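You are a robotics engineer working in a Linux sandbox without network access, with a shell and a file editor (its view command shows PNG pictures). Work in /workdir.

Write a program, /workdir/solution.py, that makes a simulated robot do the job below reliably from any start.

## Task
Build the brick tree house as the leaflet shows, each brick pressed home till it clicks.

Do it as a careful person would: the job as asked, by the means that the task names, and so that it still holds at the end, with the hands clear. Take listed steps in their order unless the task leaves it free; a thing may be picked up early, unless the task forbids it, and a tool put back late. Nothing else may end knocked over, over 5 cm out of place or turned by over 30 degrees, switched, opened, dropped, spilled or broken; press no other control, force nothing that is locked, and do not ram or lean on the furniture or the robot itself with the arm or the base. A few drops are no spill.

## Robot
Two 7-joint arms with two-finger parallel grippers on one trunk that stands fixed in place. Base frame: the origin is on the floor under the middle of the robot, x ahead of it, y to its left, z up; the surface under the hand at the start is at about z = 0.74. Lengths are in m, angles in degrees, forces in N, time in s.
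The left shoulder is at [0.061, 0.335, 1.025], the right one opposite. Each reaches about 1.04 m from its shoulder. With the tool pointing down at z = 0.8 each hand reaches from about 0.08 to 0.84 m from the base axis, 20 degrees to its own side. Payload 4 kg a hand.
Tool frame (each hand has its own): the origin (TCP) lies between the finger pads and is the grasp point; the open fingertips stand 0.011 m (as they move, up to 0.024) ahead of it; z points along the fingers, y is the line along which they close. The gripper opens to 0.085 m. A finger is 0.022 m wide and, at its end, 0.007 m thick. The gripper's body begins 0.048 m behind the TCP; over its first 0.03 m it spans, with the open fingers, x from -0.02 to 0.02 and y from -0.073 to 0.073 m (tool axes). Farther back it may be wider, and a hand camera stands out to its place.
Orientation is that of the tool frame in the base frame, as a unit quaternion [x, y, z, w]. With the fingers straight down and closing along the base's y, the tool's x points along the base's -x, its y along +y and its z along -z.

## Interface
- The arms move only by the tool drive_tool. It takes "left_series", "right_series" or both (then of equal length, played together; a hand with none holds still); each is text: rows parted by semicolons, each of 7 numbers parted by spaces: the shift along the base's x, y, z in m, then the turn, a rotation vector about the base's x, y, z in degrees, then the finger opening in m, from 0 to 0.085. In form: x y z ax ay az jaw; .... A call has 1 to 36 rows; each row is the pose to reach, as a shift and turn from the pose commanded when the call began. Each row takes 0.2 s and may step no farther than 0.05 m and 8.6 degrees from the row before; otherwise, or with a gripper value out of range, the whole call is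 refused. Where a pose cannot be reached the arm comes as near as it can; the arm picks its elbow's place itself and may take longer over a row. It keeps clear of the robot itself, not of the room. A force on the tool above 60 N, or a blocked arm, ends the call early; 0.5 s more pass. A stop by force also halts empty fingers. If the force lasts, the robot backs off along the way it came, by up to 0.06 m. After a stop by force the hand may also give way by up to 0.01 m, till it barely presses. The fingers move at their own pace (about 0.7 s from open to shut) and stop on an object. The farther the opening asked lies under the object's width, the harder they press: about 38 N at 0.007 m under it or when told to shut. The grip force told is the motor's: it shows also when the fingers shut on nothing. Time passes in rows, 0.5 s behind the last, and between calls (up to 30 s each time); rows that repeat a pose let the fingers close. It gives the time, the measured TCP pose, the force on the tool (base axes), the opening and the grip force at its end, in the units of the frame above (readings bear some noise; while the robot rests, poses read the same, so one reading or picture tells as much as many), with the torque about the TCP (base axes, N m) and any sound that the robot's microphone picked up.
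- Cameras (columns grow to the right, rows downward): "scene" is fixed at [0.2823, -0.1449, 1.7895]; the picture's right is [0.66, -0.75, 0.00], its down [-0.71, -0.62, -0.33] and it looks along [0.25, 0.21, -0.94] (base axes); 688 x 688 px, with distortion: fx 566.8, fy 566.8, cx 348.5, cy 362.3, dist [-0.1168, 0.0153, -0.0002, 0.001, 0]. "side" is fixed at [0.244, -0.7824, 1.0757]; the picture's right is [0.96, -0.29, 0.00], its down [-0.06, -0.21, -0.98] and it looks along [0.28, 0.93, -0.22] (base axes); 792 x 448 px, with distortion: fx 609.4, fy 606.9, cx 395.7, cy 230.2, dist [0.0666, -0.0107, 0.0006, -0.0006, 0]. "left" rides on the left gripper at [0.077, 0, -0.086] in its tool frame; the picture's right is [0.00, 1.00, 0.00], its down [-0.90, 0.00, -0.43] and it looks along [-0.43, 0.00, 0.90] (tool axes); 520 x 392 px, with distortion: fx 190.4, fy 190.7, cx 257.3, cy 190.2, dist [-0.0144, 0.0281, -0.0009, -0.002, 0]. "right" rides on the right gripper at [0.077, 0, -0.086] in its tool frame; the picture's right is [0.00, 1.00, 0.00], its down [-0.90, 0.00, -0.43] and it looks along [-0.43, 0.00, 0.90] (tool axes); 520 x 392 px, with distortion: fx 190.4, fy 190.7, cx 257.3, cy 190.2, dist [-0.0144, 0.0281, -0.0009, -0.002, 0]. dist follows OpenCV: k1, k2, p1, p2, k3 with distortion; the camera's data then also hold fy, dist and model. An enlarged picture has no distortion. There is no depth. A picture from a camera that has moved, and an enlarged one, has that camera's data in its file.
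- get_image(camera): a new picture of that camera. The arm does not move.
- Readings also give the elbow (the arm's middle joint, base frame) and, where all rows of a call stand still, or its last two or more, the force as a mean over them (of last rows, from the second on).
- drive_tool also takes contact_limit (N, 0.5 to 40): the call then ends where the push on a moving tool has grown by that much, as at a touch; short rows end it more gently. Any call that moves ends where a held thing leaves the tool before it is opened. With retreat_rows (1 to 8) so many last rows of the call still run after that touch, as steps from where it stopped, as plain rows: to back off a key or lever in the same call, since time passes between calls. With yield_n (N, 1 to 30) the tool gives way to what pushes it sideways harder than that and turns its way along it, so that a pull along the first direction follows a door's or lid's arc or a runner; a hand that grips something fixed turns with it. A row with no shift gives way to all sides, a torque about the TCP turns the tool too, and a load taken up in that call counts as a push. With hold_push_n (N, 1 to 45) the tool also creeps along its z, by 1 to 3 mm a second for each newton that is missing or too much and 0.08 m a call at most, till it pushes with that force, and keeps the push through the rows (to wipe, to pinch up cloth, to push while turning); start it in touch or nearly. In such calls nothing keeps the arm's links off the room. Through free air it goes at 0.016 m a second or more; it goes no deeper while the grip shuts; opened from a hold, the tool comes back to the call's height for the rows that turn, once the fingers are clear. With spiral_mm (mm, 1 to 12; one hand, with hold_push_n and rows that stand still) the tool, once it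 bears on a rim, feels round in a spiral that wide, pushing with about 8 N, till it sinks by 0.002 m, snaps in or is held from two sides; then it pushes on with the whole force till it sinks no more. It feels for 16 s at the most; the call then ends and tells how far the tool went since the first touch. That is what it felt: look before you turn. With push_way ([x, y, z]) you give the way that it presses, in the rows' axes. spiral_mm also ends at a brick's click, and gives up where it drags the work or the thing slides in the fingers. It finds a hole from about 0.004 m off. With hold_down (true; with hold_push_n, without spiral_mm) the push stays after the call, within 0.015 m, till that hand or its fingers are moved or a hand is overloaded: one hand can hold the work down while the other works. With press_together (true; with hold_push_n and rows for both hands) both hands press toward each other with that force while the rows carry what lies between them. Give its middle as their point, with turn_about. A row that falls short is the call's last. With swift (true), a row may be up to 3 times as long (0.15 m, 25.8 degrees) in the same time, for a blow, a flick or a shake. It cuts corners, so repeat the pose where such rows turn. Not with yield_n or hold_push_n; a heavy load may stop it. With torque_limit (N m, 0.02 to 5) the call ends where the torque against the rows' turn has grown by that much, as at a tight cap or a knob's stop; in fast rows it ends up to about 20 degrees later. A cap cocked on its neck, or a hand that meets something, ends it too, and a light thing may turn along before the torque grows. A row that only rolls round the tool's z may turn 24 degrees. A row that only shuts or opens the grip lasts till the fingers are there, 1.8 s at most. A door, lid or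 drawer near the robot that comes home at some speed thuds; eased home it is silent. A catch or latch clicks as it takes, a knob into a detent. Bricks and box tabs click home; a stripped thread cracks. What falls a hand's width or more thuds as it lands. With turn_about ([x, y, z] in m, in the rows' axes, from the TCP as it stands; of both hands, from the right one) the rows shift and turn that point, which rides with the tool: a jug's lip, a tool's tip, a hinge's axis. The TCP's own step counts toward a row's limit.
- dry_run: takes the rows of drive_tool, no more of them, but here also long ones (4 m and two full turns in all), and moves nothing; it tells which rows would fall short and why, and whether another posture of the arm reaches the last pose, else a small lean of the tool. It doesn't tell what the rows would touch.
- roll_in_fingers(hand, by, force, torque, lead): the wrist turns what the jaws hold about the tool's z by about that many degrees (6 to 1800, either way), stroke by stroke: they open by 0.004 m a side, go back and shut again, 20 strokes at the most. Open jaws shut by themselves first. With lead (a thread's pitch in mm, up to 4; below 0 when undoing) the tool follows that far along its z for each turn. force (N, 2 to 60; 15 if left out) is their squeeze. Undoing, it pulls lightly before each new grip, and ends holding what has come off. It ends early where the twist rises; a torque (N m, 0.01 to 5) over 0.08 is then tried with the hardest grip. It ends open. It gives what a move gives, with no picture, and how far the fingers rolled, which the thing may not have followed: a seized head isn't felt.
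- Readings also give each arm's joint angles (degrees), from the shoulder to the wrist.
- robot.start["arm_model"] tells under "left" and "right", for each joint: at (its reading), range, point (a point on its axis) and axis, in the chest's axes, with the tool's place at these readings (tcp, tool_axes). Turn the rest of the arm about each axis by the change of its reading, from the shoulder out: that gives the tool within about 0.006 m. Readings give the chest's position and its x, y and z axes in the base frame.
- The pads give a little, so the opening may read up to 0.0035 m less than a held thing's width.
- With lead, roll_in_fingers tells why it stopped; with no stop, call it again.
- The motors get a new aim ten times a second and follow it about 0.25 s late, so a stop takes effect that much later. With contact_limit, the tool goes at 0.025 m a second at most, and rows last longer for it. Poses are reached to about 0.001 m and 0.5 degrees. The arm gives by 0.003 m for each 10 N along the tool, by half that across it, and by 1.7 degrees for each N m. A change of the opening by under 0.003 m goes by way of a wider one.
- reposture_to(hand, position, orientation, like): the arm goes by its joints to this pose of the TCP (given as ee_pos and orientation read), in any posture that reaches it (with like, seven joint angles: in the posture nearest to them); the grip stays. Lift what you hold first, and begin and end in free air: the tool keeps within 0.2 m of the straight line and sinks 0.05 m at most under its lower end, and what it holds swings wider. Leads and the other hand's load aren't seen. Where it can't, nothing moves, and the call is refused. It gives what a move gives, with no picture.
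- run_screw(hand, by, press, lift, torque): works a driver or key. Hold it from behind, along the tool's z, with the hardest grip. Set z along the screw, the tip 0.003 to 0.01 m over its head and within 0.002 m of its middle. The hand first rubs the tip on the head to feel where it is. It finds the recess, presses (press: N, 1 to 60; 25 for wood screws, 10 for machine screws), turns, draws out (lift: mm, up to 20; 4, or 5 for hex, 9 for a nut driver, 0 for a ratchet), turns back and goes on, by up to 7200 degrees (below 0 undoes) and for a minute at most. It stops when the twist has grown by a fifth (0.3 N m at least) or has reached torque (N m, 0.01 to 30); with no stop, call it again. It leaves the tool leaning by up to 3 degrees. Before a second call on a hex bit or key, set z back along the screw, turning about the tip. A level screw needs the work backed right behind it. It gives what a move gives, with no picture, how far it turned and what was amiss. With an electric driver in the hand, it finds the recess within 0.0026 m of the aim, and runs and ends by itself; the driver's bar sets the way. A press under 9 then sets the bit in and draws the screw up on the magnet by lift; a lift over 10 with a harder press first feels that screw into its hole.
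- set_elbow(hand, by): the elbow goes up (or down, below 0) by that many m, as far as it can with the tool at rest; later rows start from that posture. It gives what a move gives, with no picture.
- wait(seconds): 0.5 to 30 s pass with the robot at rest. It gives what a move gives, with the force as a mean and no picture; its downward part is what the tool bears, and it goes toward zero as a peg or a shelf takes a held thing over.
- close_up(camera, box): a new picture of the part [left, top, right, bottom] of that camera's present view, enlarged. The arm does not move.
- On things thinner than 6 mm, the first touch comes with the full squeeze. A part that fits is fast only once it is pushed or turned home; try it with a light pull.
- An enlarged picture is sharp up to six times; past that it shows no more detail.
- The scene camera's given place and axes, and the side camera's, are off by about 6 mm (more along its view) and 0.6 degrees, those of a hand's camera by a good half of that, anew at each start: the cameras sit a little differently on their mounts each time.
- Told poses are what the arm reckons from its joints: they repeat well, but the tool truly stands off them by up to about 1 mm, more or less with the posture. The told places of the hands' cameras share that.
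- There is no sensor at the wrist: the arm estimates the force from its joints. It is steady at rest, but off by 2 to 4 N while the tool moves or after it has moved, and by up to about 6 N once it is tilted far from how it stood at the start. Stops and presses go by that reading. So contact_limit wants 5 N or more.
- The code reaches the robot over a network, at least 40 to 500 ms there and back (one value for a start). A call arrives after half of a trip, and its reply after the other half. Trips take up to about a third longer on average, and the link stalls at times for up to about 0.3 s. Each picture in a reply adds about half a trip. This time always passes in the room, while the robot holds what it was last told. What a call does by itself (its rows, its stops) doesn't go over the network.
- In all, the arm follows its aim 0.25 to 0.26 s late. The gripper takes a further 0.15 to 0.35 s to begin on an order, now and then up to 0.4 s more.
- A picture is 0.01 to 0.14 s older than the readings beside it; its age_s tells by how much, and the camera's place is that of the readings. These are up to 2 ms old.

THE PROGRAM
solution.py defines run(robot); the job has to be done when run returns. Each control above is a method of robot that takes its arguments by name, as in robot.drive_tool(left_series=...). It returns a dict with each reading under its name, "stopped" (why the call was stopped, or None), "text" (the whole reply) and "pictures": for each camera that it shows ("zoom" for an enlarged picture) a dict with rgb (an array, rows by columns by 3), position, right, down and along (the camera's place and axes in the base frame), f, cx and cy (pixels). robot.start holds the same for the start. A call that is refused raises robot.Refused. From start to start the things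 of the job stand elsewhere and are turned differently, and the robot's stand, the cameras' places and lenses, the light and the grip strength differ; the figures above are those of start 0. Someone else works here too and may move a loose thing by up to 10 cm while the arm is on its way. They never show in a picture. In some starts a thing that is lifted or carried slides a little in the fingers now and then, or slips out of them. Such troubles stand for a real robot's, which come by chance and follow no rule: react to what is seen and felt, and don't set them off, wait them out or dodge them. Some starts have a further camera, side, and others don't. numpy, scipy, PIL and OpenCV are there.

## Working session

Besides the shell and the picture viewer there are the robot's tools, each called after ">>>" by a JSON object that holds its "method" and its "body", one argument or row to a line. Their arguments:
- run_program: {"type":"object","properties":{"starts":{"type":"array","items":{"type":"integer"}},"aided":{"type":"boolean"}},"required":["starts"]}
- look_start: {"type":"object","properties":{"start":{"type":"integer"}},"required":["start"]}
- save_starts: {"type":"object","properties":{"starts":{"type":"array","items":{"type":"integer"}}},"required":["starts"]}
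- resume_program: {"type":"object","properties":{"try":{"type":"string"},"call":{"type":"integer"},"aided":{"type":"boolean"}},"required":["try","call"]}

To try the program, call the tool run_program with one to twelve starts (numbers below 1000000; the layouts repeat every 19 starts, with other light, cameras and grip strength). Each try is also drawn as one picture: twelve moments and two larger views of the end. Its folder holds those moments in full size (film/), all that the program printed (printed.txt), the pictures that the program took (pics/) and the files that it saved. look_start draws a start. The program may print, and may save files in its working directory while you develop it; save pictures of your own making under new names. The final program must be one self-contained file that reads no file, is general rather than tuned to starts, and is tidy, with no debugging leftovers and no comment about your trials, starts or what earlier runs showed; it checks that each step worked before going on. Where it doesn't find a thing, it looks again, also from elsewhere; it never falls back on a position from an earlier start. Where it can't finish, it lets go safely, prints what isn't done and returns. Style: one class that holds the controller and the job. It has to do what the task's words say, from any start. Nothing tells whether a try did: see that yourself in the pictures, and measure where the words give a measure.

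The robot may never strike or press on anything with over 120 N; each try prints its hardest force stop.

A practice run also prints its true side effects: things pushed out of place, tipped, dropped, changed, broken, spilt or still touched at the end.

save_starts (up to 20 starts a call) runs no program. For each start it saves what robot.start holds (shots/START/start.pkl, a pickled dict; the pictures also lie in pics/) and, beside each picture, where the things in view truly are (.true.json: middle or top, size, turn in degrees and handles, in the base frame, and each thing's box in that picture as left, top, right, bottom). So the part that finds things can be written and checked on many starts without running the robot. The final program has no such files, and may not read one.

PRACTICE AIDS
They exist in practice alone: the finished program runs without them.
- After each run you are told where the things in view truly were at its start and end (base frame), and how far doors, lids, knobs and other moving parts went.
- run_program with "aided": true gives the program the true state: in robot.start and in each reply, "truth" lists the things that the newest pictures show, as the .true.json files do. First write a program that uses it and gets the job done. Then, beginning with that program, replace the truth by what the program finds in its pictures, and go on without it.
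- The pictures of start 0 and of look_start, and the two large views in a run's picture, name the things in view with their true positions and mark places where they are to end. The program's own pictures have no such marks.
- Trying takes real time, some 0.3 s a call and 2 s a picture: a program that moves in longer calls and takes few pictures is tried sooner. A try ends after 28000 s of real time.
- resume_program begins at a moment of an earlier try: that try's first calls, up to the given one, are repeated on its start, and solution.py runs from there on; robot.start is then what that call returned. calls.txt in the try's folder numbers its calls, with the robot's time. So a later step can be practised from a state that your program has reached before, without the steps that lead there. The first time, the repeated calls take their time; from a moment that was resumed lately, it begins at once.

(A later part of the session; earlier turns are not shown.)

```bash
cd /workdir; sed -n 420,670p w/p5_job.py; cat w/trace.py; cat w/mk.sh
```

```text
        def complete(hand, grip, resting, upright):
            take = self.fit_hand(hand, part.pose @ grip.tool, grip.width, obstacles)
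            put = take and self.plan_putting(part.kind, hand, grip, resting, sites[hand], obstacles, ready and upright)
            return put and SimpleNamespace(part=part, hand=hand, grip=grip, opening=take.opening, put=put,
                                           cost=take.cost + put.cost)

        options = []
        for grip, (resting, regrasps) in product(grips(part.kind), restings(part.kind)):
            across, ahead = resting[2, :3] @ grip.tool[:3, 1:3]
            if abs(across) < 0.1 and ahead < -0.49:
                lean = np.degrees(np.arccos(-ahead.clip(-1, 1)))
                options += [(self.grip_cost(hand, part, grip) + (lean / 30) ** 2 + 20 * regrasps,
                             hand, grip, resting, regrasps == 0) for hand in SIDES]
        return cheapest([option for option in options if option[0] < np.inf], complete)

    def plan_using(self, part):
        return self.plan_seating(part) or self.plan_moving(part, True)

    def plan_clearing(self, part):
        return self.plan_moving(part, False)

    def plan_dragging(self, part, shift):
        """A hand and its pose with the shut fingertips on a part, from which it can slide the part so."""
        solid, upward = shape(part.kind), np.abs(part.pose[2, :3]).argmax() == np.arange(3)
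        half = np.diff(solid.box, axis=0)[0] / 2
        local = solid.skin - solid.box.mean(0)
        top = (local @ (upward * np.sign(part.pose[2, :3])) > half @ upward - 1e-6)
        spots = skin_of([part])[top & (upward | (np.abs(local) < np.maximum(half - 0.009, 0.004))).all(1)]
        cost = np.linalg.norm(spots - centre_of(part), axis=1) + 10 * (0.02 - inside_board(self.board, spots)).clip(0)
        others = self.structure()[1:] if part is self.plate else self.structure()
        obstacles = skin_of(others + [other for other in self.loose if other is not part])
        for spot in spots[cost.argsort()[::12]]:
            for hand in sorted(SIDES, key=lambda side: max(range_of(side, np.array([spot, spot + shift])))):
                for stance in stances(hand, spot, 0):
                    tools = [shifted(stance @ pose((0, 0, -fingertip(0))), share * shift) for share in (0, 0.5, 1)]
                    if all(strain(hand, shifted(tool, lift * UP)) < 1 for tool in tools for lift in (0, 0.03)) and all(
                            gap(hand_boxes(0), tool, obstacles) > 0.004
                            and intrusion(self.board, apply(tool, hand_corners(0))) < 0.005 for tool in tools):
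                        return hand, tools[0]
        raise RuntimeError(f"no hand gets at the {part.kind}")

    # ------------------------------------------------------------ handling

    def take(self, plan):
        """Grip a part as planned and lift it."""
        self.use(plan.hand)
        tool = plan.part.pose @ plan.grip.tool
        self.jaw[self.hand] = plan.opening
        self.travel(drawn_in(self.hand, tool @ pose((0, 0, -0.035))))
        if abs(self.readings[f"{self.hand}_grip_width"] - plan.opening) > 0.003:
            self.set_jaw(plan.opening)
        self.move(tool, contact_limit=8)
        self.forget(plan.part)
        self.held = SimpleNamespace(kind=plan.part.kind, tool=plan.grip.tool, width=plan.grip.width)
        self.set_jaw(plan.grip.width - 0.009)
        self.rise(0.035)

    def release(self, opening):
        self.held = None
        self.set_jaw(opening)
        self.rise(0.035)

    def set_down(self, put):
        """Lower the held part onto the board and let go of it."""
        tool = put.pose @ self.held.tool
        self.travel(drawn_in(self.hand, shifted(tool, 0.03 * UP)))
        self.drive(self.path_to(tool, step=0.004), contact_limit=7)
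        self.loose.append(placed(self.held.kind, put.pose))
        self.release(put.opening)

    def drag(self, part, shift):
        """Press on a part with the shut fingers and slide it."""
        hand, tool = self.plan_dragging(part, shift)
        self.use(hand)
        self.jaw[hand] = 0
        self.travel(shifted(tool, 0.025 * UP))
        self.set_jaw(0)
        if self.drive(self.path_to(shifted(tool, -0.016 * UP), step=0.003), contact_limit=6):
            self.drive(self.path_to(shifted(self.aim[hand], shift), step=0.01), hold_push_n=8, push_way=[0, 0, -1])
            self.aim[hand] = self.tool(hand)
            part.pose = shifted(part.pose, (self.aim[hand] - tool)[:3, 3] * (1, 1, 0))
        self.rise(0.04)

    def fit_held(self, view):
        """Measure how the held part sits between the fingers."""
        held, tool = self.held, self.tool(self.hand)
        axes = np.abs(held.tool[:3, :3])
        slack = (*axes @ (0.005, 0.002, 0.005), *axes @ (1, 8, 1))
        best = None
        for pitch in (0, 12, -12):
            frame = tool @ pose(turn=(0, pitch, 0)) @ inverse(held.tool)
            found = fit(view, [(held.kind, np.eye(4))], frame, slack, COARSE + FINE[-2:], (), 0.007 if best else 0.003)
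            best = found if not best or found.score > best.score else best
            if best.score > 0.6:
                break
        if best.score < 0.45:
            raise RuntimeError(f"the held {held.kind} can't be made out")
        held.tool = inverse(best.pose) @ tool
        return placed(held.kind, best.pose)

    def align(self):
        """Hover over the held part's place and measure both in one picture; gives the tool pose that seats it."""
        sure = False
        for _ in range(6):
            seat = self.seat_for(self.hand, self.built, self.held, self.plate.pose)
            if not seat or gap(hand_boxes(self.held.width), seat.tool, skin_of(self.structure())) < 0.0003:
                raise RuntimeError(f"the {self.held.kind} has to be gripped anew")
            hover = shifted(seat.tool, HOVER * UP)
            distance, angle = apart(hover, self.tool(self.hand))
            if sure and distance < 0.004 and angle < 3:
                return seat.tool
            self.travel(hover)
            view = self.picture(apply(hover, (0.01, 0, 0.035)), 0.10 + shape(self.held.kind).half[0])
            plate = self.fit_plate(view, self.plate.pose, solids_of([self.fit_held(view)]))
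            sure = plate.rim > 0.45 and plate.score > 0.45
            if sure:
                self.plate.pose = plate.pose
            else:
                self.find_plate()
        raise RuntimeError(f"the {self.held.kind} can't be lined up")

    def press(self, seat):
        """Press the held part home; tells whether it clicked. The hand ends without load."""
        above = shifted(seat, 0.0075 * UP)
        if self.drive(self.path_to(above, step=0.004) + [above], contact_limit=8):
            return False
        seat = shifted(seat, (above - self.tool(self.hand))[:3, 3] * (0.7, 0.7, 0))
        for force in (15, 26, 38):
            stopped = self.drive(self.path_to(shifted(seat, -force * GIVE * UP), step=0.002))
            clicked = "click" in self.readings.get("heard", "")
            if clicked or stopped or self.readings[f"{self.hand}_force"][2] > 38:
                break
        rest = shifted(seat, (self.tool(self.hand) - seat)[2, 3] * UP)
        self.drive(self.path_to(rest, step=0.006))
        return clicked

    def sits_home(self):
        """Look whether the part of the present step stands in its place in the model."""
        kind, place = LEAFLET[self.built][0], slot(self.built)
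        for turn in (0, 120):
            part = placed(kind, self.plate.pose @ place)
            self.loose.append(part)
            view = self.look_at(centre_of(part), 0.13 + shape(kind).half[0],
                                posture(self.hand, self.aim[self.hand]).yaw + turn, self.hand)
            plate = self.fit_plate(view, self.plate.pose)
            self.forget(part)
            found = fit(view, [(kind, np.eye(4))], plate.pose @ place, (0.004, 0.004, 0.004, 3, 3, 3), COARSE + FINE[-2:],
                        solids_of(self.structure()))
            distance, angle = apart(found.pose, plate.pose @ place)
            if min(found.score, plate.score, plate.rim) > 0.45 and distance < 0.002 and angle < 3:
                self.plate.pose = plate.pose
                return True
        return False

    def seat(self):
        """Put the held part into the model."""
        for _ in range(4):
            if self.press(self.align()):
                self.release(self.held.width + 0.014)
                if not self.sits_home():
                    raise RuntimeError(f"the {LEAFLET[self.built][0]} doesn't stand in its place")
                self.built += 1
                return
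            self.rise(HOVER)
        raise RuntimeError(f"the {self.held.kind} doesn't click")

    def free_hand(self):
        """Set down what the working hand holds, or note where it was lost, and lift the hand clear."""
        if self.held and self.readings[f"{self.hand}_grip_width"] > self.jaw[self.hand] + 0.003:
            self.held.width = self.readings[f"{self.hand}_grip_width"]
            self.rise(0.035)
            obstacles = self.obstacles()
            sites = self.free_sites(self.held.kind, self.aim[self.hand][:3, 3], self.hand, obstacles)
            for resting, _ in restings(self.held.kind):
                put = self.plan_putting(self.held.kind, self.hand, self.held, resting, sites, obstacles, False)
                if put:
                    return self.set_down(put)
        if self.held:
            self.leads.append((1.0, np.r_[self.aim[self.hand][:2, 3], BOARD]))
        return self.release(self.held.width + 0.016 if self.held else self.jaw[self.hand])

    # ------------------------------------------------------------ the job

    def advance(self):
        """Do the next thing: clear the base plate's way, slide it, bring a part to hand or build it in."""
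        self.take_stock()
        shift, kind = self.plate_shift(), LEAFLET[self.built][0]
        strays = [part for part in self.loose if over(centre_of(part), self.plate, 0.004)]
        self.lane = np.zeros((0, 3))
        if shift is not None:
            strays += self.in_lane(shift)
            self.lane = np.concatenate([skin_of([self.plate]) + step for step in np.linspace(0, shift, 5)])
            if not strays:
                self.drag(self.plate, shift)
                return self.find_plate()
        parts = strays or [part for part in self.loose if part.kind == kind]
        planner = self.plan_using if shift is None and all(part.kind == kind for part in parts) else self.plan_clearing
        plans = [self.plan_seating(part) for part in parts if planner == self.plan_using]
        plans = list(filter(None, plans)) or list(islice(filter(None, map(planner, parts)), 1))
        plan = min(plans, key=lambda plan: plan.cost, default=None)
        part = plan.part if plan else parts[0]
        hand = plan.hand if plan else min(SIDES, key=lambda side: range_of(side, centre_of(part)))
        part = self.inspect(part, hand, posture(hand, part.pose @ plan.grip.tool).yaw if plan else 0)
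        plan = part and planner(part)
        if plan:
            self.take(plan)
            return self.set_down(plan.put) if plan.put else self.seat()
        if part:
            site = self.free_sites(part.kind, centre_of(part), hand, self.obstacles(part))[0]
            self.drag(part, (site - centre_of(part)) * (1, 1, 0))
        return None

    def build(self):
        for hand in SIDES:
            self.use(hand)
        self.survey()
        for hand in SIDES:
            self.calibrate(hand)
        self.take_stock()
        self.find_plate()
        while self.built < len(LEAFLET):
            step, troubles = self.built, 0
            for _ in range(30):
                try:
                    self.advance()
                except RuntimeError as trouble:
                    print(f"Trying again: {trouble}.")
                    troubles += 1
                    self.free_hand()
                if self.built > step or troubles > 8:
                    break
            if self.built == step:
                raise LookupError(f"the {LEAFLET[step][0]} won't go in")

    def run(self):
        try:
            self.build()
            print("The tree house is built: every part clicked home and was seen in its place.")
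        except (RuntimeError, LookupError, self.robot.Refused) as trouble:
            print(f"Stopped: {trouble}. Not built in: {', '.join(kind for kind, *_ in LEAFLET[self.built:])}.")
            with suppress(RuntimeError, self.robot.Refused):
                self.free_hand()
        with suppress(RuntimeError, self.robot.Refused):
            self.park()


def run(robot):
    TreeHouseBuilder(robot).run()


# ======== development only
import pickle, time, os
np.set_printoptions(precision=1, suppress=True, linewidth=200)
LOG = []; T0 = time.time(); B = TreeHouseBuilder; CALLS = [0]; TRUTH = {}
VERBOSE = open('trace.txt', 'w')
def say(s, *a):
    print('%5.0f c%-4d' % (s.readings['clock'], CALLS[0]), *a, file=VERBOSE, flush=True)
def mm(v): return np.asarray(v) * 1000
def brief(p):
    if p is None: return 'None'
    return '%s@%s tilt%.0f yaw%.0f m%.2f' % (p.kind, np.round(mm(centre_of(p))).astype(int), angle_between(p.pose[:3, 2], UP), np.degrees(np.arctan2(p.pose[1, 0], p.pose[0, 0])), getattr(p, 'merit', 0))
def wrap(name, before=None, after=None):
    f = getattr(B, name)
    def g(s, *a, **k):
        c = before(s, *a, **k) if before else None
        t = time.process_time()
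        try: r = f(s, *a, **k)
        except Exception as e:
            if not getattr(e, 'said', 0): say(s, '!!', name, repr(e)); e.said = 1
            raise
        if after: after(s, r, c, *a, **k)
        return r
    setattr(B, name, g)
class Spy:
    def __init__(s, r): s.r = r; s.start = r.start; s.Refused = r.Refused; s.last = None
    def __getattr__(s, n):
        def call(**k):
            CALLS[0] += 1; s.last = getattr(s.r, n)(**k); return s.last
        return call
def snap(s): return dict(board=s.board, plate=s.plate and s.plate.pose.copy(), built=s.built, loose=[(p.kind, p.pose.copy()) for p in s.loose], held=s.held and dict(vars(s.held)), offsets=dict(s.offset))
def _pic(s, r, c, point, span):
    rep = s.robot.last; pic = dict(rep['pictures']['zoom']); pic['rgb'] = cv2.imencode('.png', pic['rgb'])[1]
    LOG.append(dict(hand=s.hand, pic=pic, tool=s.tool(s.hand), jaw=round(s.readings[s.hand + '_grip_width'], 3), offset=s.offset[s.hand], truth=rep.get('truth'), call=CALLS[0], tag=STACK[-1] if STACK else '', **snap(s)))
    say(s, '  pic', len(LOG) - 1, LOG[-1]['tag'], s.hand, np.round(mm(point)), round(span, 2))
wrap('picture', after=_pic)
STACK = []
def tagged(name):
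    f = getattr(B, name)
    def g(s, *a, **k):
        STACK.append(name)
        try: return f(s, *a, **k)
        finally: STACK.pop()
    setattr(B, name, g)
for n in ('survey', 'take_stock', 'inspect', 'calibrate', 'find_plate', 'align', 'sits_home', 'press', 'take', 'set_down', 'drag', 'release'): tagged(n)
def _drive(s, r, c, path, **k):
    R = s.readings; h = s.hand; e = s.tool(h); tag = STACK[-1] if STACK else ''
    extra = [l for l in R['text'].split('\n') if 'reach' in l or 'heard' in l or 'felt' in l]
    d, a = apart(e, path[-1])
    if tag in ('press', 'drag') or r or extra or d > 0.002 or a > 1:
        say(s, '   drive', tag, h, 'to', mm(path[-1][:3, 3]), 'err', mm((e - path[-1])[:3, 3]), '%.1fdeg' % a, 'F', R[h + '_force'], 'T', R[h + '_wrist_torque'], 'w', R[h + '_grip_width'], (r or '')[:110], [x[:120] for x in extra if 'stopped' not in x])
wrap('drive', after=_drive)
wrap('absorb', after=lambda s, r, c, v: say(s, '   fresh:', '; '.join(brief(p) for p in r), '| missing', len(s.missing())))
wrap('survey', after=lambda s, r, c: say(s, 'board', mm(s.board[:3, 3]), turn_of(s.board), 'plate', brief(s.plate), 'missing', s.missing()))
wrap('calibrate', after=lambda s, r, c, h: say(s, 'offset', h, mm(s.offset[h])))
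wrap('find_plate', after=lambda s, r, c: say(s, 'plate', brief(s.plate)))
wrap('fit_plate', after=lambda s, r, c, v, fr, *a, **k: say(s, '   plate fit %.2f rim %.2f n %d' % (r.score, r.rim, r.count), 'moved', mm((r.pose - fr)[:3, 3]), turn_of(r.pose @ inverse(fr))))
wrap('fit_held', before=lambda s, v: s.held.tool.copy(), after=lambda s, r, c, v: say(s, '   held score %.2f' % FITS[-1].score, 'moved(tool axes)', mm(apply(inverse(s.held.tool), shape(r.kind).centre) - apply(inverse(c), shape(r.kind).centre)), turn_of(inverse(s.held.tool) @ c)))
wrap('take', before=lambda s, p: say(s, 'TAKE', brief(p.part), p.hand, 'lean %.0f' % angle_between((p.part.pose @ p.grip.tool)[:3, 2], -UP), 'gripcost %.1f cost %.1f open %.3f' % (p.grip.cost, p.cost, p.opening), 'PUT ' + brief(placed(p.part.kind, p.put.pose)) if p.put else 'SEAT %d' % s.built))
wrap('drag', before=lambda s, p, sh: say(s, 'DRAG', brief(p), mm(sh)))
wrap('press', before=lambda s, seat: say(s, '  press seat', mm(seat[:3, 3])), after=lambda s, r, c, seat: say(s, '  clicked' if r else '  !! NO CLICK'))
def _home(s, r, c):
    d = inverse(s.plate.pose @ slot(s.built)) @ FITS[-1].pose
    say(s, '  home' if r else '  !! NOT HOME', s.built, 'score %.2f' % FITS[-1].score, mm(d[:3, 3]), turn_of(d), 'real %.0f cpu %.0f' % (time.time() - T0, time.process_time()))
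wrap('sits_home', after=_home)
FITS = []; _fit = fit
def fit(*a, **k):
    FITS[:] = [_fit(*a, **k)]; return FITS[0]
def run(robot):
    b = B(Spy(robot))
    try: b.run()
    finally:
        pickle.dump(LOG, open('log.pkl', 'wb')); print('real %.0f cpu %.0f sim %.0f pics %d calls %d' % (time.time() - T0, time.process_time(), b.readings['clock'], len(LOG), CALLS[0]))
#!/bin/bash
# mk.sh [extra dev files]: builds solution.py
cd /workdir/w; cat p1_geometry.py p2_fit.py p3_find.py p4_arm.py p5_job.py "$@" > ../solution.py; python3 -m pyflakes ../solution.py 2>/dev/null; python3 -c "import ast;ast.parse(open('../solution.py').read())"; wc -l ../solution.py
```

```bash
cd /workdir; cat w/p4_arm.py; cat w/p2_fit.py
```

```text
# ---------------------------------------------------------------- the arms and their room

SIDES = {"left": 1, "right": -1}
SHOULDER = np.array([0.061, 0.335, 1.025])
UPPER_ARM, FOREARM, WRIST_TO_TCP = 0.421, 0.314, 0.310
STRETCH, ELBOW_OUT = 0.722, 15
DOWN = np.diag([1.0, -1.0, -1.0])
WIDE = 0.085


def shoulder(hand):
    return SHOULDER * (1, SIDES[hand], 1)


def range_of(hand, points):
    """How far points are from a shoulder, as seen from above."""
    return np.linalg.norm((points - shoulder(hand))[..., :2], axis=-1)


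def wrist_of(tool):
    return tool[:3, 3] - WRIST_TO_TCP * tool[:3, 2]


def tool_pose(place, yaw, lean=(0, 0, 0)):
    """The tool pointing down with its x axis (the camera's side) toward yaw, then tipped by lean."""
    return pose(place, lean) @ pose(turn=(0, 0, yaw)) @ pose(turn=DOWN)


def posture(hand, tool, elbow=None):
    """How the arm stands at a tool pose, with the elbow where it is told or else up and a little out.

    The yaw is counted on from the forearm's heading, so that turning from one yaw to
    another never runs through the wrist's end stop.
    """
    wrist = wrist_of(tool)
    stretch = length(wrist - shoulder(hand))
    if elbow is None:
        way = unit(wrist - shoulder(hand))
        along = min((UPPER_ARM ** 2 - FOREARM ** 2 + stretch ** 2) / (2 * stretch), UPPER_ARM)
        up = Rotation.from_rotvec(-SIDES[hand] * ELBOW_OUT * way, degrees=True).apply(unit(UP - way[2] * way))
        elbow = shoulder(hand) + along * way + np.sqrt(UPPER_ARM ** 2 - along ** 2) * up
    lean = turn_between(-UP, tool[:3, 2])
    forearm, side = apply(pose(turn=-lean), [wrist - elbow, tool[:3, 0]])
    heading = np.degrees(np.arctan2(forearm[1], forearm[0]))
    twist = wrapped(np.degrees(np.arctan2(side[1], side[0])) - heading)
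    return SimpleNamespace(stretch=stretch, bend=angle_between(wrist - elbow, tool[:3, 2]),
                           twist=twist, yaw=heading + twist, lean=lean)


def strain(hand, tool):
    """How near to its limits the arm stands at a tool pose: 0 is easy, inf is out of reach."""
    if not 0.33 < length(wrist_of(tool) - shoulder(hand)) < STRETCH:
        return np.inf
    arm = posture(hand, tool)
    if not 20 < arm.bend < 108 or abs(arm.twist) > 150:
        return np.inf
    return (abs(arm.twist) / 180) ** 2 + max(0, arm.stretch - 0.69) * 20 + max(0, arm.bend - 95) / 20


def drawn_in(hand, tool):
    """The pose itself, or where that is too far, the nearest one at its height."""
    way = wrist_of(tool) - shoulder(hand)
    excess = length(way[:2]) - np.sqrt(max(STRETCH ** 2 - way[2] ** 2, 0))
    return shifted(tool, -max(excess, 0) * unit(way * (1, 1, 0)))


def path_through(hand, poses, step, elbow=None):
    """Tool poses at most a step apart, from the first of some poses through the others."""
    arms = [posture(hand, tool, None if index else elbow) for index, tool in enumerate(poses)]
    states = [np.r_[tool[:3, 3], arm.yaw, arm.lean] for tool, arm in zip(poses, arms)]
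    path = []
    for start, end in zip(states, states[1:]):
        way = end - start
        count = int(np.ceil(max(length(way[:3]) / step, (abs(way[3]) + length(way[4:])) / 8, 1)))
        path += [tool_pose(state[:3], state[3], state[4:]) for state in np.linspace(start, end, count + 1)[1:]]
    return path


def stances(hand, point, yaw):
    """Tool poses at a point: first upright and near a yaw, then leaning ever more toward the shoulder."""
    outward = unit((point - shoulder(hand)) * (1, 1, 0))
    choices = sorted(product(range(0, 51, 10), range(-180, 180, 20)), key=lambda pair: 4 * pair[0] + abs(pair[1]))
    return (tool_pose(point, yaw + turn, lean * np.cross(outward, UP)) for lean, turn in choices)


@lru_cache(None)
def hand_corners(opening):
    return np.concatenate([box_corners(*box) for box in hand_boxes(opening)])


def gap(boxes, frame, points):
    """The least distance, up to 0.03, from boxes that ride on a frame to some points; below 0 inside."""
    points = apply(inverse(frame), points)
    points = points[((points > boxes[:, 0].min(0) - 0.03) & (points < boxes[:, 1].max(0) + 0.03)).all(1)]
    return float(np.maximum(boxes[:, None, 0] - points, points - boxes[:, None, 1]).max(2).min(initial=0.03))


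def inside_board(board, points):
    """How far points are within the board's rim, as seen from above."""
    return (BOARD_HALF - np.abs(apply(inverse(board), points)[..., :2])).min(-1)


def ground_under(board, points):
    return np.where(inside_board(board, points) > -0.004, BOARD, TABLE)


def intrusion(board, points):
    """How deep points reach to where other things stand: the leaflet behind the board, low things beside it."""
    x, y, z = apply(inverse(board), points).T
    behind = x - BOARD_HALF[0] - 0.45 * (z + BOARD - TABLE)
    beside = np.minimum(np.abs(y) - BOARD_HALF[1] - 0.015, 0.065 - z)
    return max(0.0, behind.max(), beside.max())


@lru_cache(None)
def grips(kind):
    """The ways to hold a part: the tool's pose in the part's frame, the width held and a cost."""
    solid, found = shape(kind), []
    for axis, sign, angle in product(range(3), (1, -1), np.arange(0, 360, 7.5)):
        width = round(solid.box[1, axis] - solid.box[0, axis], 4)
        across = sign * np.eye(3)[axis]
        ahead = Rotation.from_rotvec(angle * across, degrees=True).apply(np.eye(3)[axis - 1])
        axes = np.c_[np.cross(across, ahead), across, ahead]
        middle = solid.box.mean(0) if axis == 2 else solid.centre
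        if solid.sloped:
            middle = middle + [(0, 0, -0.005), (0, 0, 0), (-0.008, 0, 0)][axis]
        awkward = axis == 2 or axis == 0 and solid.period != 90
        for back, shift in product((0, 0.001, 0.002, 0.003, 0.0045, 0.006), (0, -0.02, 0.02, -0.04, 0.04)):
            if (width < 0.07 and abs(shift) <= (solid.half[0] - 0.012) * (axis > 0)
                    and (solid.height == BRICK or back < 0.0011 + 0.011 * abs(axes[2, 0]))):
                tool = pose(middle + (shift, 0, 0) + (0.0026 - back - fingertip(width)) * ahead, axes)
                found.append(SimpleNamespace(tool=tool, width=width, cost=100 * back + 30 * abs(shift) + awkward,
                                             seats=not awkward and not shift and ahead[2] < -0.96))
    return found


def restings(kind):
    """How a part can be set down: the turn that rests it on a face, and the regrasps it then still needs."""
    solid = shape(kind)
    found = [(pose(), 0)]
    if solid.height == BRICK:
        found += [(pose(turn=(0, -90, 0)), 1)] + [(pose(turn=(0, 90, 0)), 1)] * (not solid.sloped)
        found += [(pose(turn=(sign * 90, 0, 0)), 1 + (solid.half[0] > 0.035)) for sign in (1, -1)]
    return found


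def cheapest(options, complete):
    """The best plan from options (cost, ...), where complete(...) gives a plan with a further cost, or None."""
    best = None
    for cost, *option in sorted(options, key=lambda entry: entry[0]):
        if best and cost > best.cost:
            break
        plan = complete(*option)
        if plan:
            plan.cost += cost
            best = plan if not best or plan.cost < best.cost else best
    return best


# ---------------------------------------------------------------- fitting shapes to pictures

def camera_of(picture):
    axes = np.c_[picture["right"], picture["down"], picture["along"]]
    return pose(picture["position"], Rotation.from_matrix(axes).as_matrix())


def make_view(picture, offset, tool, opening):
    """A hand camera's enlarged picture, with the camera's pose and the fingers that hide part of it."""
    rgb, fingers = picture["rgb"].astype(np.float32), hand_boxes(opening)[:8]
    view = SimpleNamespace(rgb=rgb, camera=camera_of(picture) @ pose(offset), f=picture["f"], blurred={},
                           centre=np.array([picture["cx"], picture["cy"]]), size=np.array(rgb.shape[1::-1]),
                           blockers=[(box_planes(*box), tool, -0.002) for box in fingers])
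    view.hidden = np.any([paint(view, apply(tool, box_corners(*box)), 0.004) for box in fingers], 0)
    hsv = balanced(view)
    view.masks = {colour: colour_mask(hsv, colour) & ~view.hidden for colour in COLOURS}
    return view


def project(view, points):
    local = apply(inverse(view.camera), points)
    return view.f * local[..., :2] / np.maximum(local[..., 2:], 1e-3) + view.centre


def unproject(view, pixels, height):
    """The points at a height that are seen at these pixels."""
    pixels = np.asarray(pixels, float)
    rays = np.concatenate([(pixels - view.centre) / view.f, np.ones(pixels.shape[:-1] + (1,))], -1)
    rays = rays @ view.camera[:3, :3].T
    return view.camera[:3, 3] + rays * (height - view.camera[2, 3]) / np.minimum(rays[..., 2:], -1e-3)


def in_picture(view, pixels, margin=2):
    return ((pixels > margin) & (pixels < view.size - 1 - margin)).all(-1)


def pixels_per_metre(view, point):
    return view.f / max(apply(inverse(view.camera), point)[2], 0.02)


def behind_solid(eye, points, planes, shrink):
    """Which of the points are hidden from the eye by a convex solid."""
    room = planes[:, 3] - shrink - planes[:, :3] @ eye
    rate = (points - eye) @ planes[:, :3].T
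    share = room / np.where(np.abs(rate) < 1e-12, 1e-12, rate)
    enter = np.where(rate < 0, share, 0).max(1)
    return enter < np.where(rate >= 0, share, 1).min(1).clip(max=1)


def behind_studs(eye, points, solid):
    """Which of the points (in a part's frame, as the eye) are hidden by its studs."""
    rays = eye - points
    rise = np.where(np.abs(rays[:, 2]) < 1e-9, 1e-9, rays[:, 2])
    span = np.sort([(solid.height + z - points[:, 2]) / rise for z in (0, STUD_HEIGHT - 0.0002)], 0).clip(0, 1)
    to_stud = solid.studs[None] - points[:, None, :2]
    nearest = (to_stud * rays[:, None, :2]).sum(2) / (rays[:, :2] ** 2).sum(1)[:, None].clip(1e-12)
    nearest = nearest.clip(span[0][:, None], span[1][:, None])
    miss = ((to_stud - nearest[..., None] * rays[:, None, :2]) ** 2).sum(2).min(1)
    return (span[1] > span[0]) & (miss < (STUD_RADIUS - 0.0003) ** 2)


def seen_edges(view, parts, frame, blockers=()):
    """The edge points of a group of parts that the camera sees, in the group's frame."""
    eye = apply(inverse(frame), view.camera[:3, 3])
    found = []
    for kind, place in parts:
        solid, local_eye = shape(kind), apply(inverse(place), eye)
        rays = unit(local_eye - solid.points)
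        first, second = ((rays * normals).sum(1) for normals in solid.faces)
        keep = np.where(solid.concave, np.minimum(first, second) > 0.15, np.maximum(first, second) > 0.03)
        rim = keep & solid.on_body if len(solid.studs) > 16 else keep.copy()
        keep[rim] = ~behind_studs(local_eye, solid.points[rim], solid)
        found.append(np.c_[apply(place, solid.points[keep]), solid.tangents[keep] @ place[:3, :3].T,
                           solid.on_body[keep]])
    found = np.concatenate(found)
    found = found[in_picture(view, project(view, apply(frame, found[:, :3])))]
    solids = [(shape(kind).planes, frame @ place, 0.0003) for kind, place in parts]
    for planes, place, shrink in solids + list(blockers) + view.blockers:
        back = inverse(place)
        found = found[~behind_solid(apply(back, view.camera[:3, 3]), apply(back @ frame, found[:, :3]), planes, shrink)]
    return SimpleNamespace(points=found[:, :3], tangents=found[:, 3:6], on_body=found[:, 6] > 0)


def edge_pixels(view, edges, frame):
    """Where edge points fall in the picture, and the edges' normals there."""
    pixels = project(view, apply(frame, edges.points))
    along = unit(project(view, apply(frame, edges.points + 1e-4 * edges.tangents)) - pixels)
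    return pixels, along[:, ::-1] * (1, -1)


def edge_profiles(view, pixels, normals, reach, step):
    """The strength of colour change across each edge point, at offsets up to reach."""
    if step not in view.blurred:
        view.blurred[step] = cv2.GaussianBlur(view.rgb + 8, (0, 0), 0.75 * step)
    count = int(np.ceil(reach / step)) + 2
    offsets = np.arange(-count, count + 1) * step
    grid = (pixels[:, None] + normals[:, None] * offsets[None, :, None]).astype(np.float32)
    sideways = (normals[:, None, ::-1] * (step, -step)).astype(np.float32)
    values = sum(cv2.remap(view.blurred[step], grid + k * sideways, None, cv2.INTER_LINEAR,
                           borderMode=cv2.BORDER_REPLICATE) for k in (-1, 0, 1)) / 3
    values *= 8 / np.sqrt(values.mean(1, keepdims=True))
    return offsets[1:-1], np.linalg.norm(values[:, 2:] - values[:, :-2], axis=2)


def edge_matches(view, pixels, normals, spread):
    """For each edge point the offset of the likeliest edge in the picture, and that edge's weight."""
    step = max(1, int(spread / 2))
    offsets, strength = edge_profiles(view, pixels, normals, 2.5 * spread, step)
    before, here, after = strength[:, :-2], strength[:, 1:-1], strength[:, 2:]
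    exact = offsets[1:-1] + step * 0.5 * (after - before) / np.maximum(2 * here - before - after, 1e-6)
    weight = ((here >= before) & (here > after)) * here ** 2 / (here ** 2 + 100)
    best = (weight * np.sqrt(here) * np.exp(-0.5 * (exact / spread).clip(-9, 9) ** 2)).argmax(1)
    rows = np.arange(len(pixels))
    return np.where(weight[rows, best] > 0, exact[rows, best], 0), weight[rows, best]


def best_shift(view, edges, frame, reach):
    """Slide a pose across the line of sight, by up to reach, to where its edges lie on the picture's."""
    scale = pixels_per_metre(view, frame[:3, 3])
    step = max(1, round(0.0006 * scale))
    image = cv2.GaussianBlur(16 * np.sqrt(view.rgb + 8), (0, 0), 0.9 * step)
    slopes = [cv2.Sobel(image, cv2.CV_32F, *order, scale=step / 4) for order in ((1, 0), (0, 1))]
    pixels, normals = edge_pixels(view, edges, frame)
    pick = slice(None, None, max(1, len(pixels) // 500))
    pixels, normals, weight = pixels[pick], normals[pick], np.where(edges.on_body[pick], 1, 0.5)
    span = np.arange(-round(reach * scale / step), round(reach * scale / step) + 1) * step
    shifts = np.array(list(product(span, span)))
    grid = (pixels[:, None] + shifts[None]).astype(np.float32)
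    change = sum(cv2.remap(slope, grid, None, cv2.INTER_NEAREST) * normals[:, k, None, None]
                 for k, slope in enumerate(slopes))
    strength = np.linalg.norm(change, axis=2)
    shift = shifts[(weight @ (strength / (strength + 25))).argmax()]
    return shifted(frame, view.camera[:3, :2] @ shift / scale)


def fit(view, parts, frame, slack, spreads, blockers=(), search=0.0):
    """Move a group of parts from a first pose till its edges lie on those of the picture.

    slack tells how far the first pose may be off along (m) and about (degrees) its own axes;
    spreads are the shrinking distances (m) within which an edge is looked for.
    """
    first, stiffness = frame, np.diag(1 / np.r_[slack[:3], np.radians(slack[3:])] ** 2)
    result = SimpleNamespace(pose=frame, score=0.0, rim=0.0, count=0)
    edges = seen_edges(view, parts, frame, blockers)
    if len(edges.points) < 20:
        return result
    if search:
        frame = best_shift(view, edges, frame, search)
    scale = pixels_per_metre(view, apply(frame, edges.points.mean(0)))
    for index, spread in enumerate(spreads):
        if index == len(spreads) // 2 or index == len(spreads) - 1:
            edges = seen_edges(view, parts, frame, blockers)
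            if len(edges.points) < 20:
                return result
        share = np.where(edges.on_body, 1, 0.4 if spread < 0.0012 else 0.1)
        spread = max(spread * scale, 0.7)
        pixels, normals = edge_pixels(view, edges, frame)
        offsets, weight = edge_matches(view, pixels, normals, spread)
        weight = weight * share
        to_camera = inverse(view.camera) @ frame
        local = apply(to_camera, edges.points)
        pull = np.c_[normals, -(normals * local[:, :2]).sum(1) / local[:, 2]] * view.f / local[:, 2:]
        pull = pull @ to_camera[:3, :3]
        jacobian = np.c_[pull, np.cross(edges.points, pull)]
        so_far = inverse(first) @ frame
        so_far, move = np.r_[so_far[:3, 3], np.radians(turn_of(so_far))], np.zeros(6)
        for _ in range(4):
            robust = weight / (1 + ((offsets - jacobian @ move) / (0.6 * spread)) ** 2) / (1.5 * spread) ** 2
            move = np.linalg.solve((jacobian.T * robust) @ jacobian + stiffness,
                                   jacobian.T @ (robust * offsets) - stiffness @ so_far)
        frame = frame @ pose(move[:3], np.degrees(move[3:]))
    tolerance = max(0.0003 * scale, 0.6)
    offsets, weight = edge_matches(view, *edge_pixels(view, edges, frame), tolerance)
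    merit = weight * np.exp(-0.5 * (offsets / tolerance) ** 2)
    score = np.average(merit, weights=np.where(edges.on_body, 1, 0.4))
    rim = merit[edges.on_body].sum() / max(edges.on_body.sum(), 1)
    return SimpleNamespace(pose=frame, score=float(score), rim=float(rim), count=len(merit))
```

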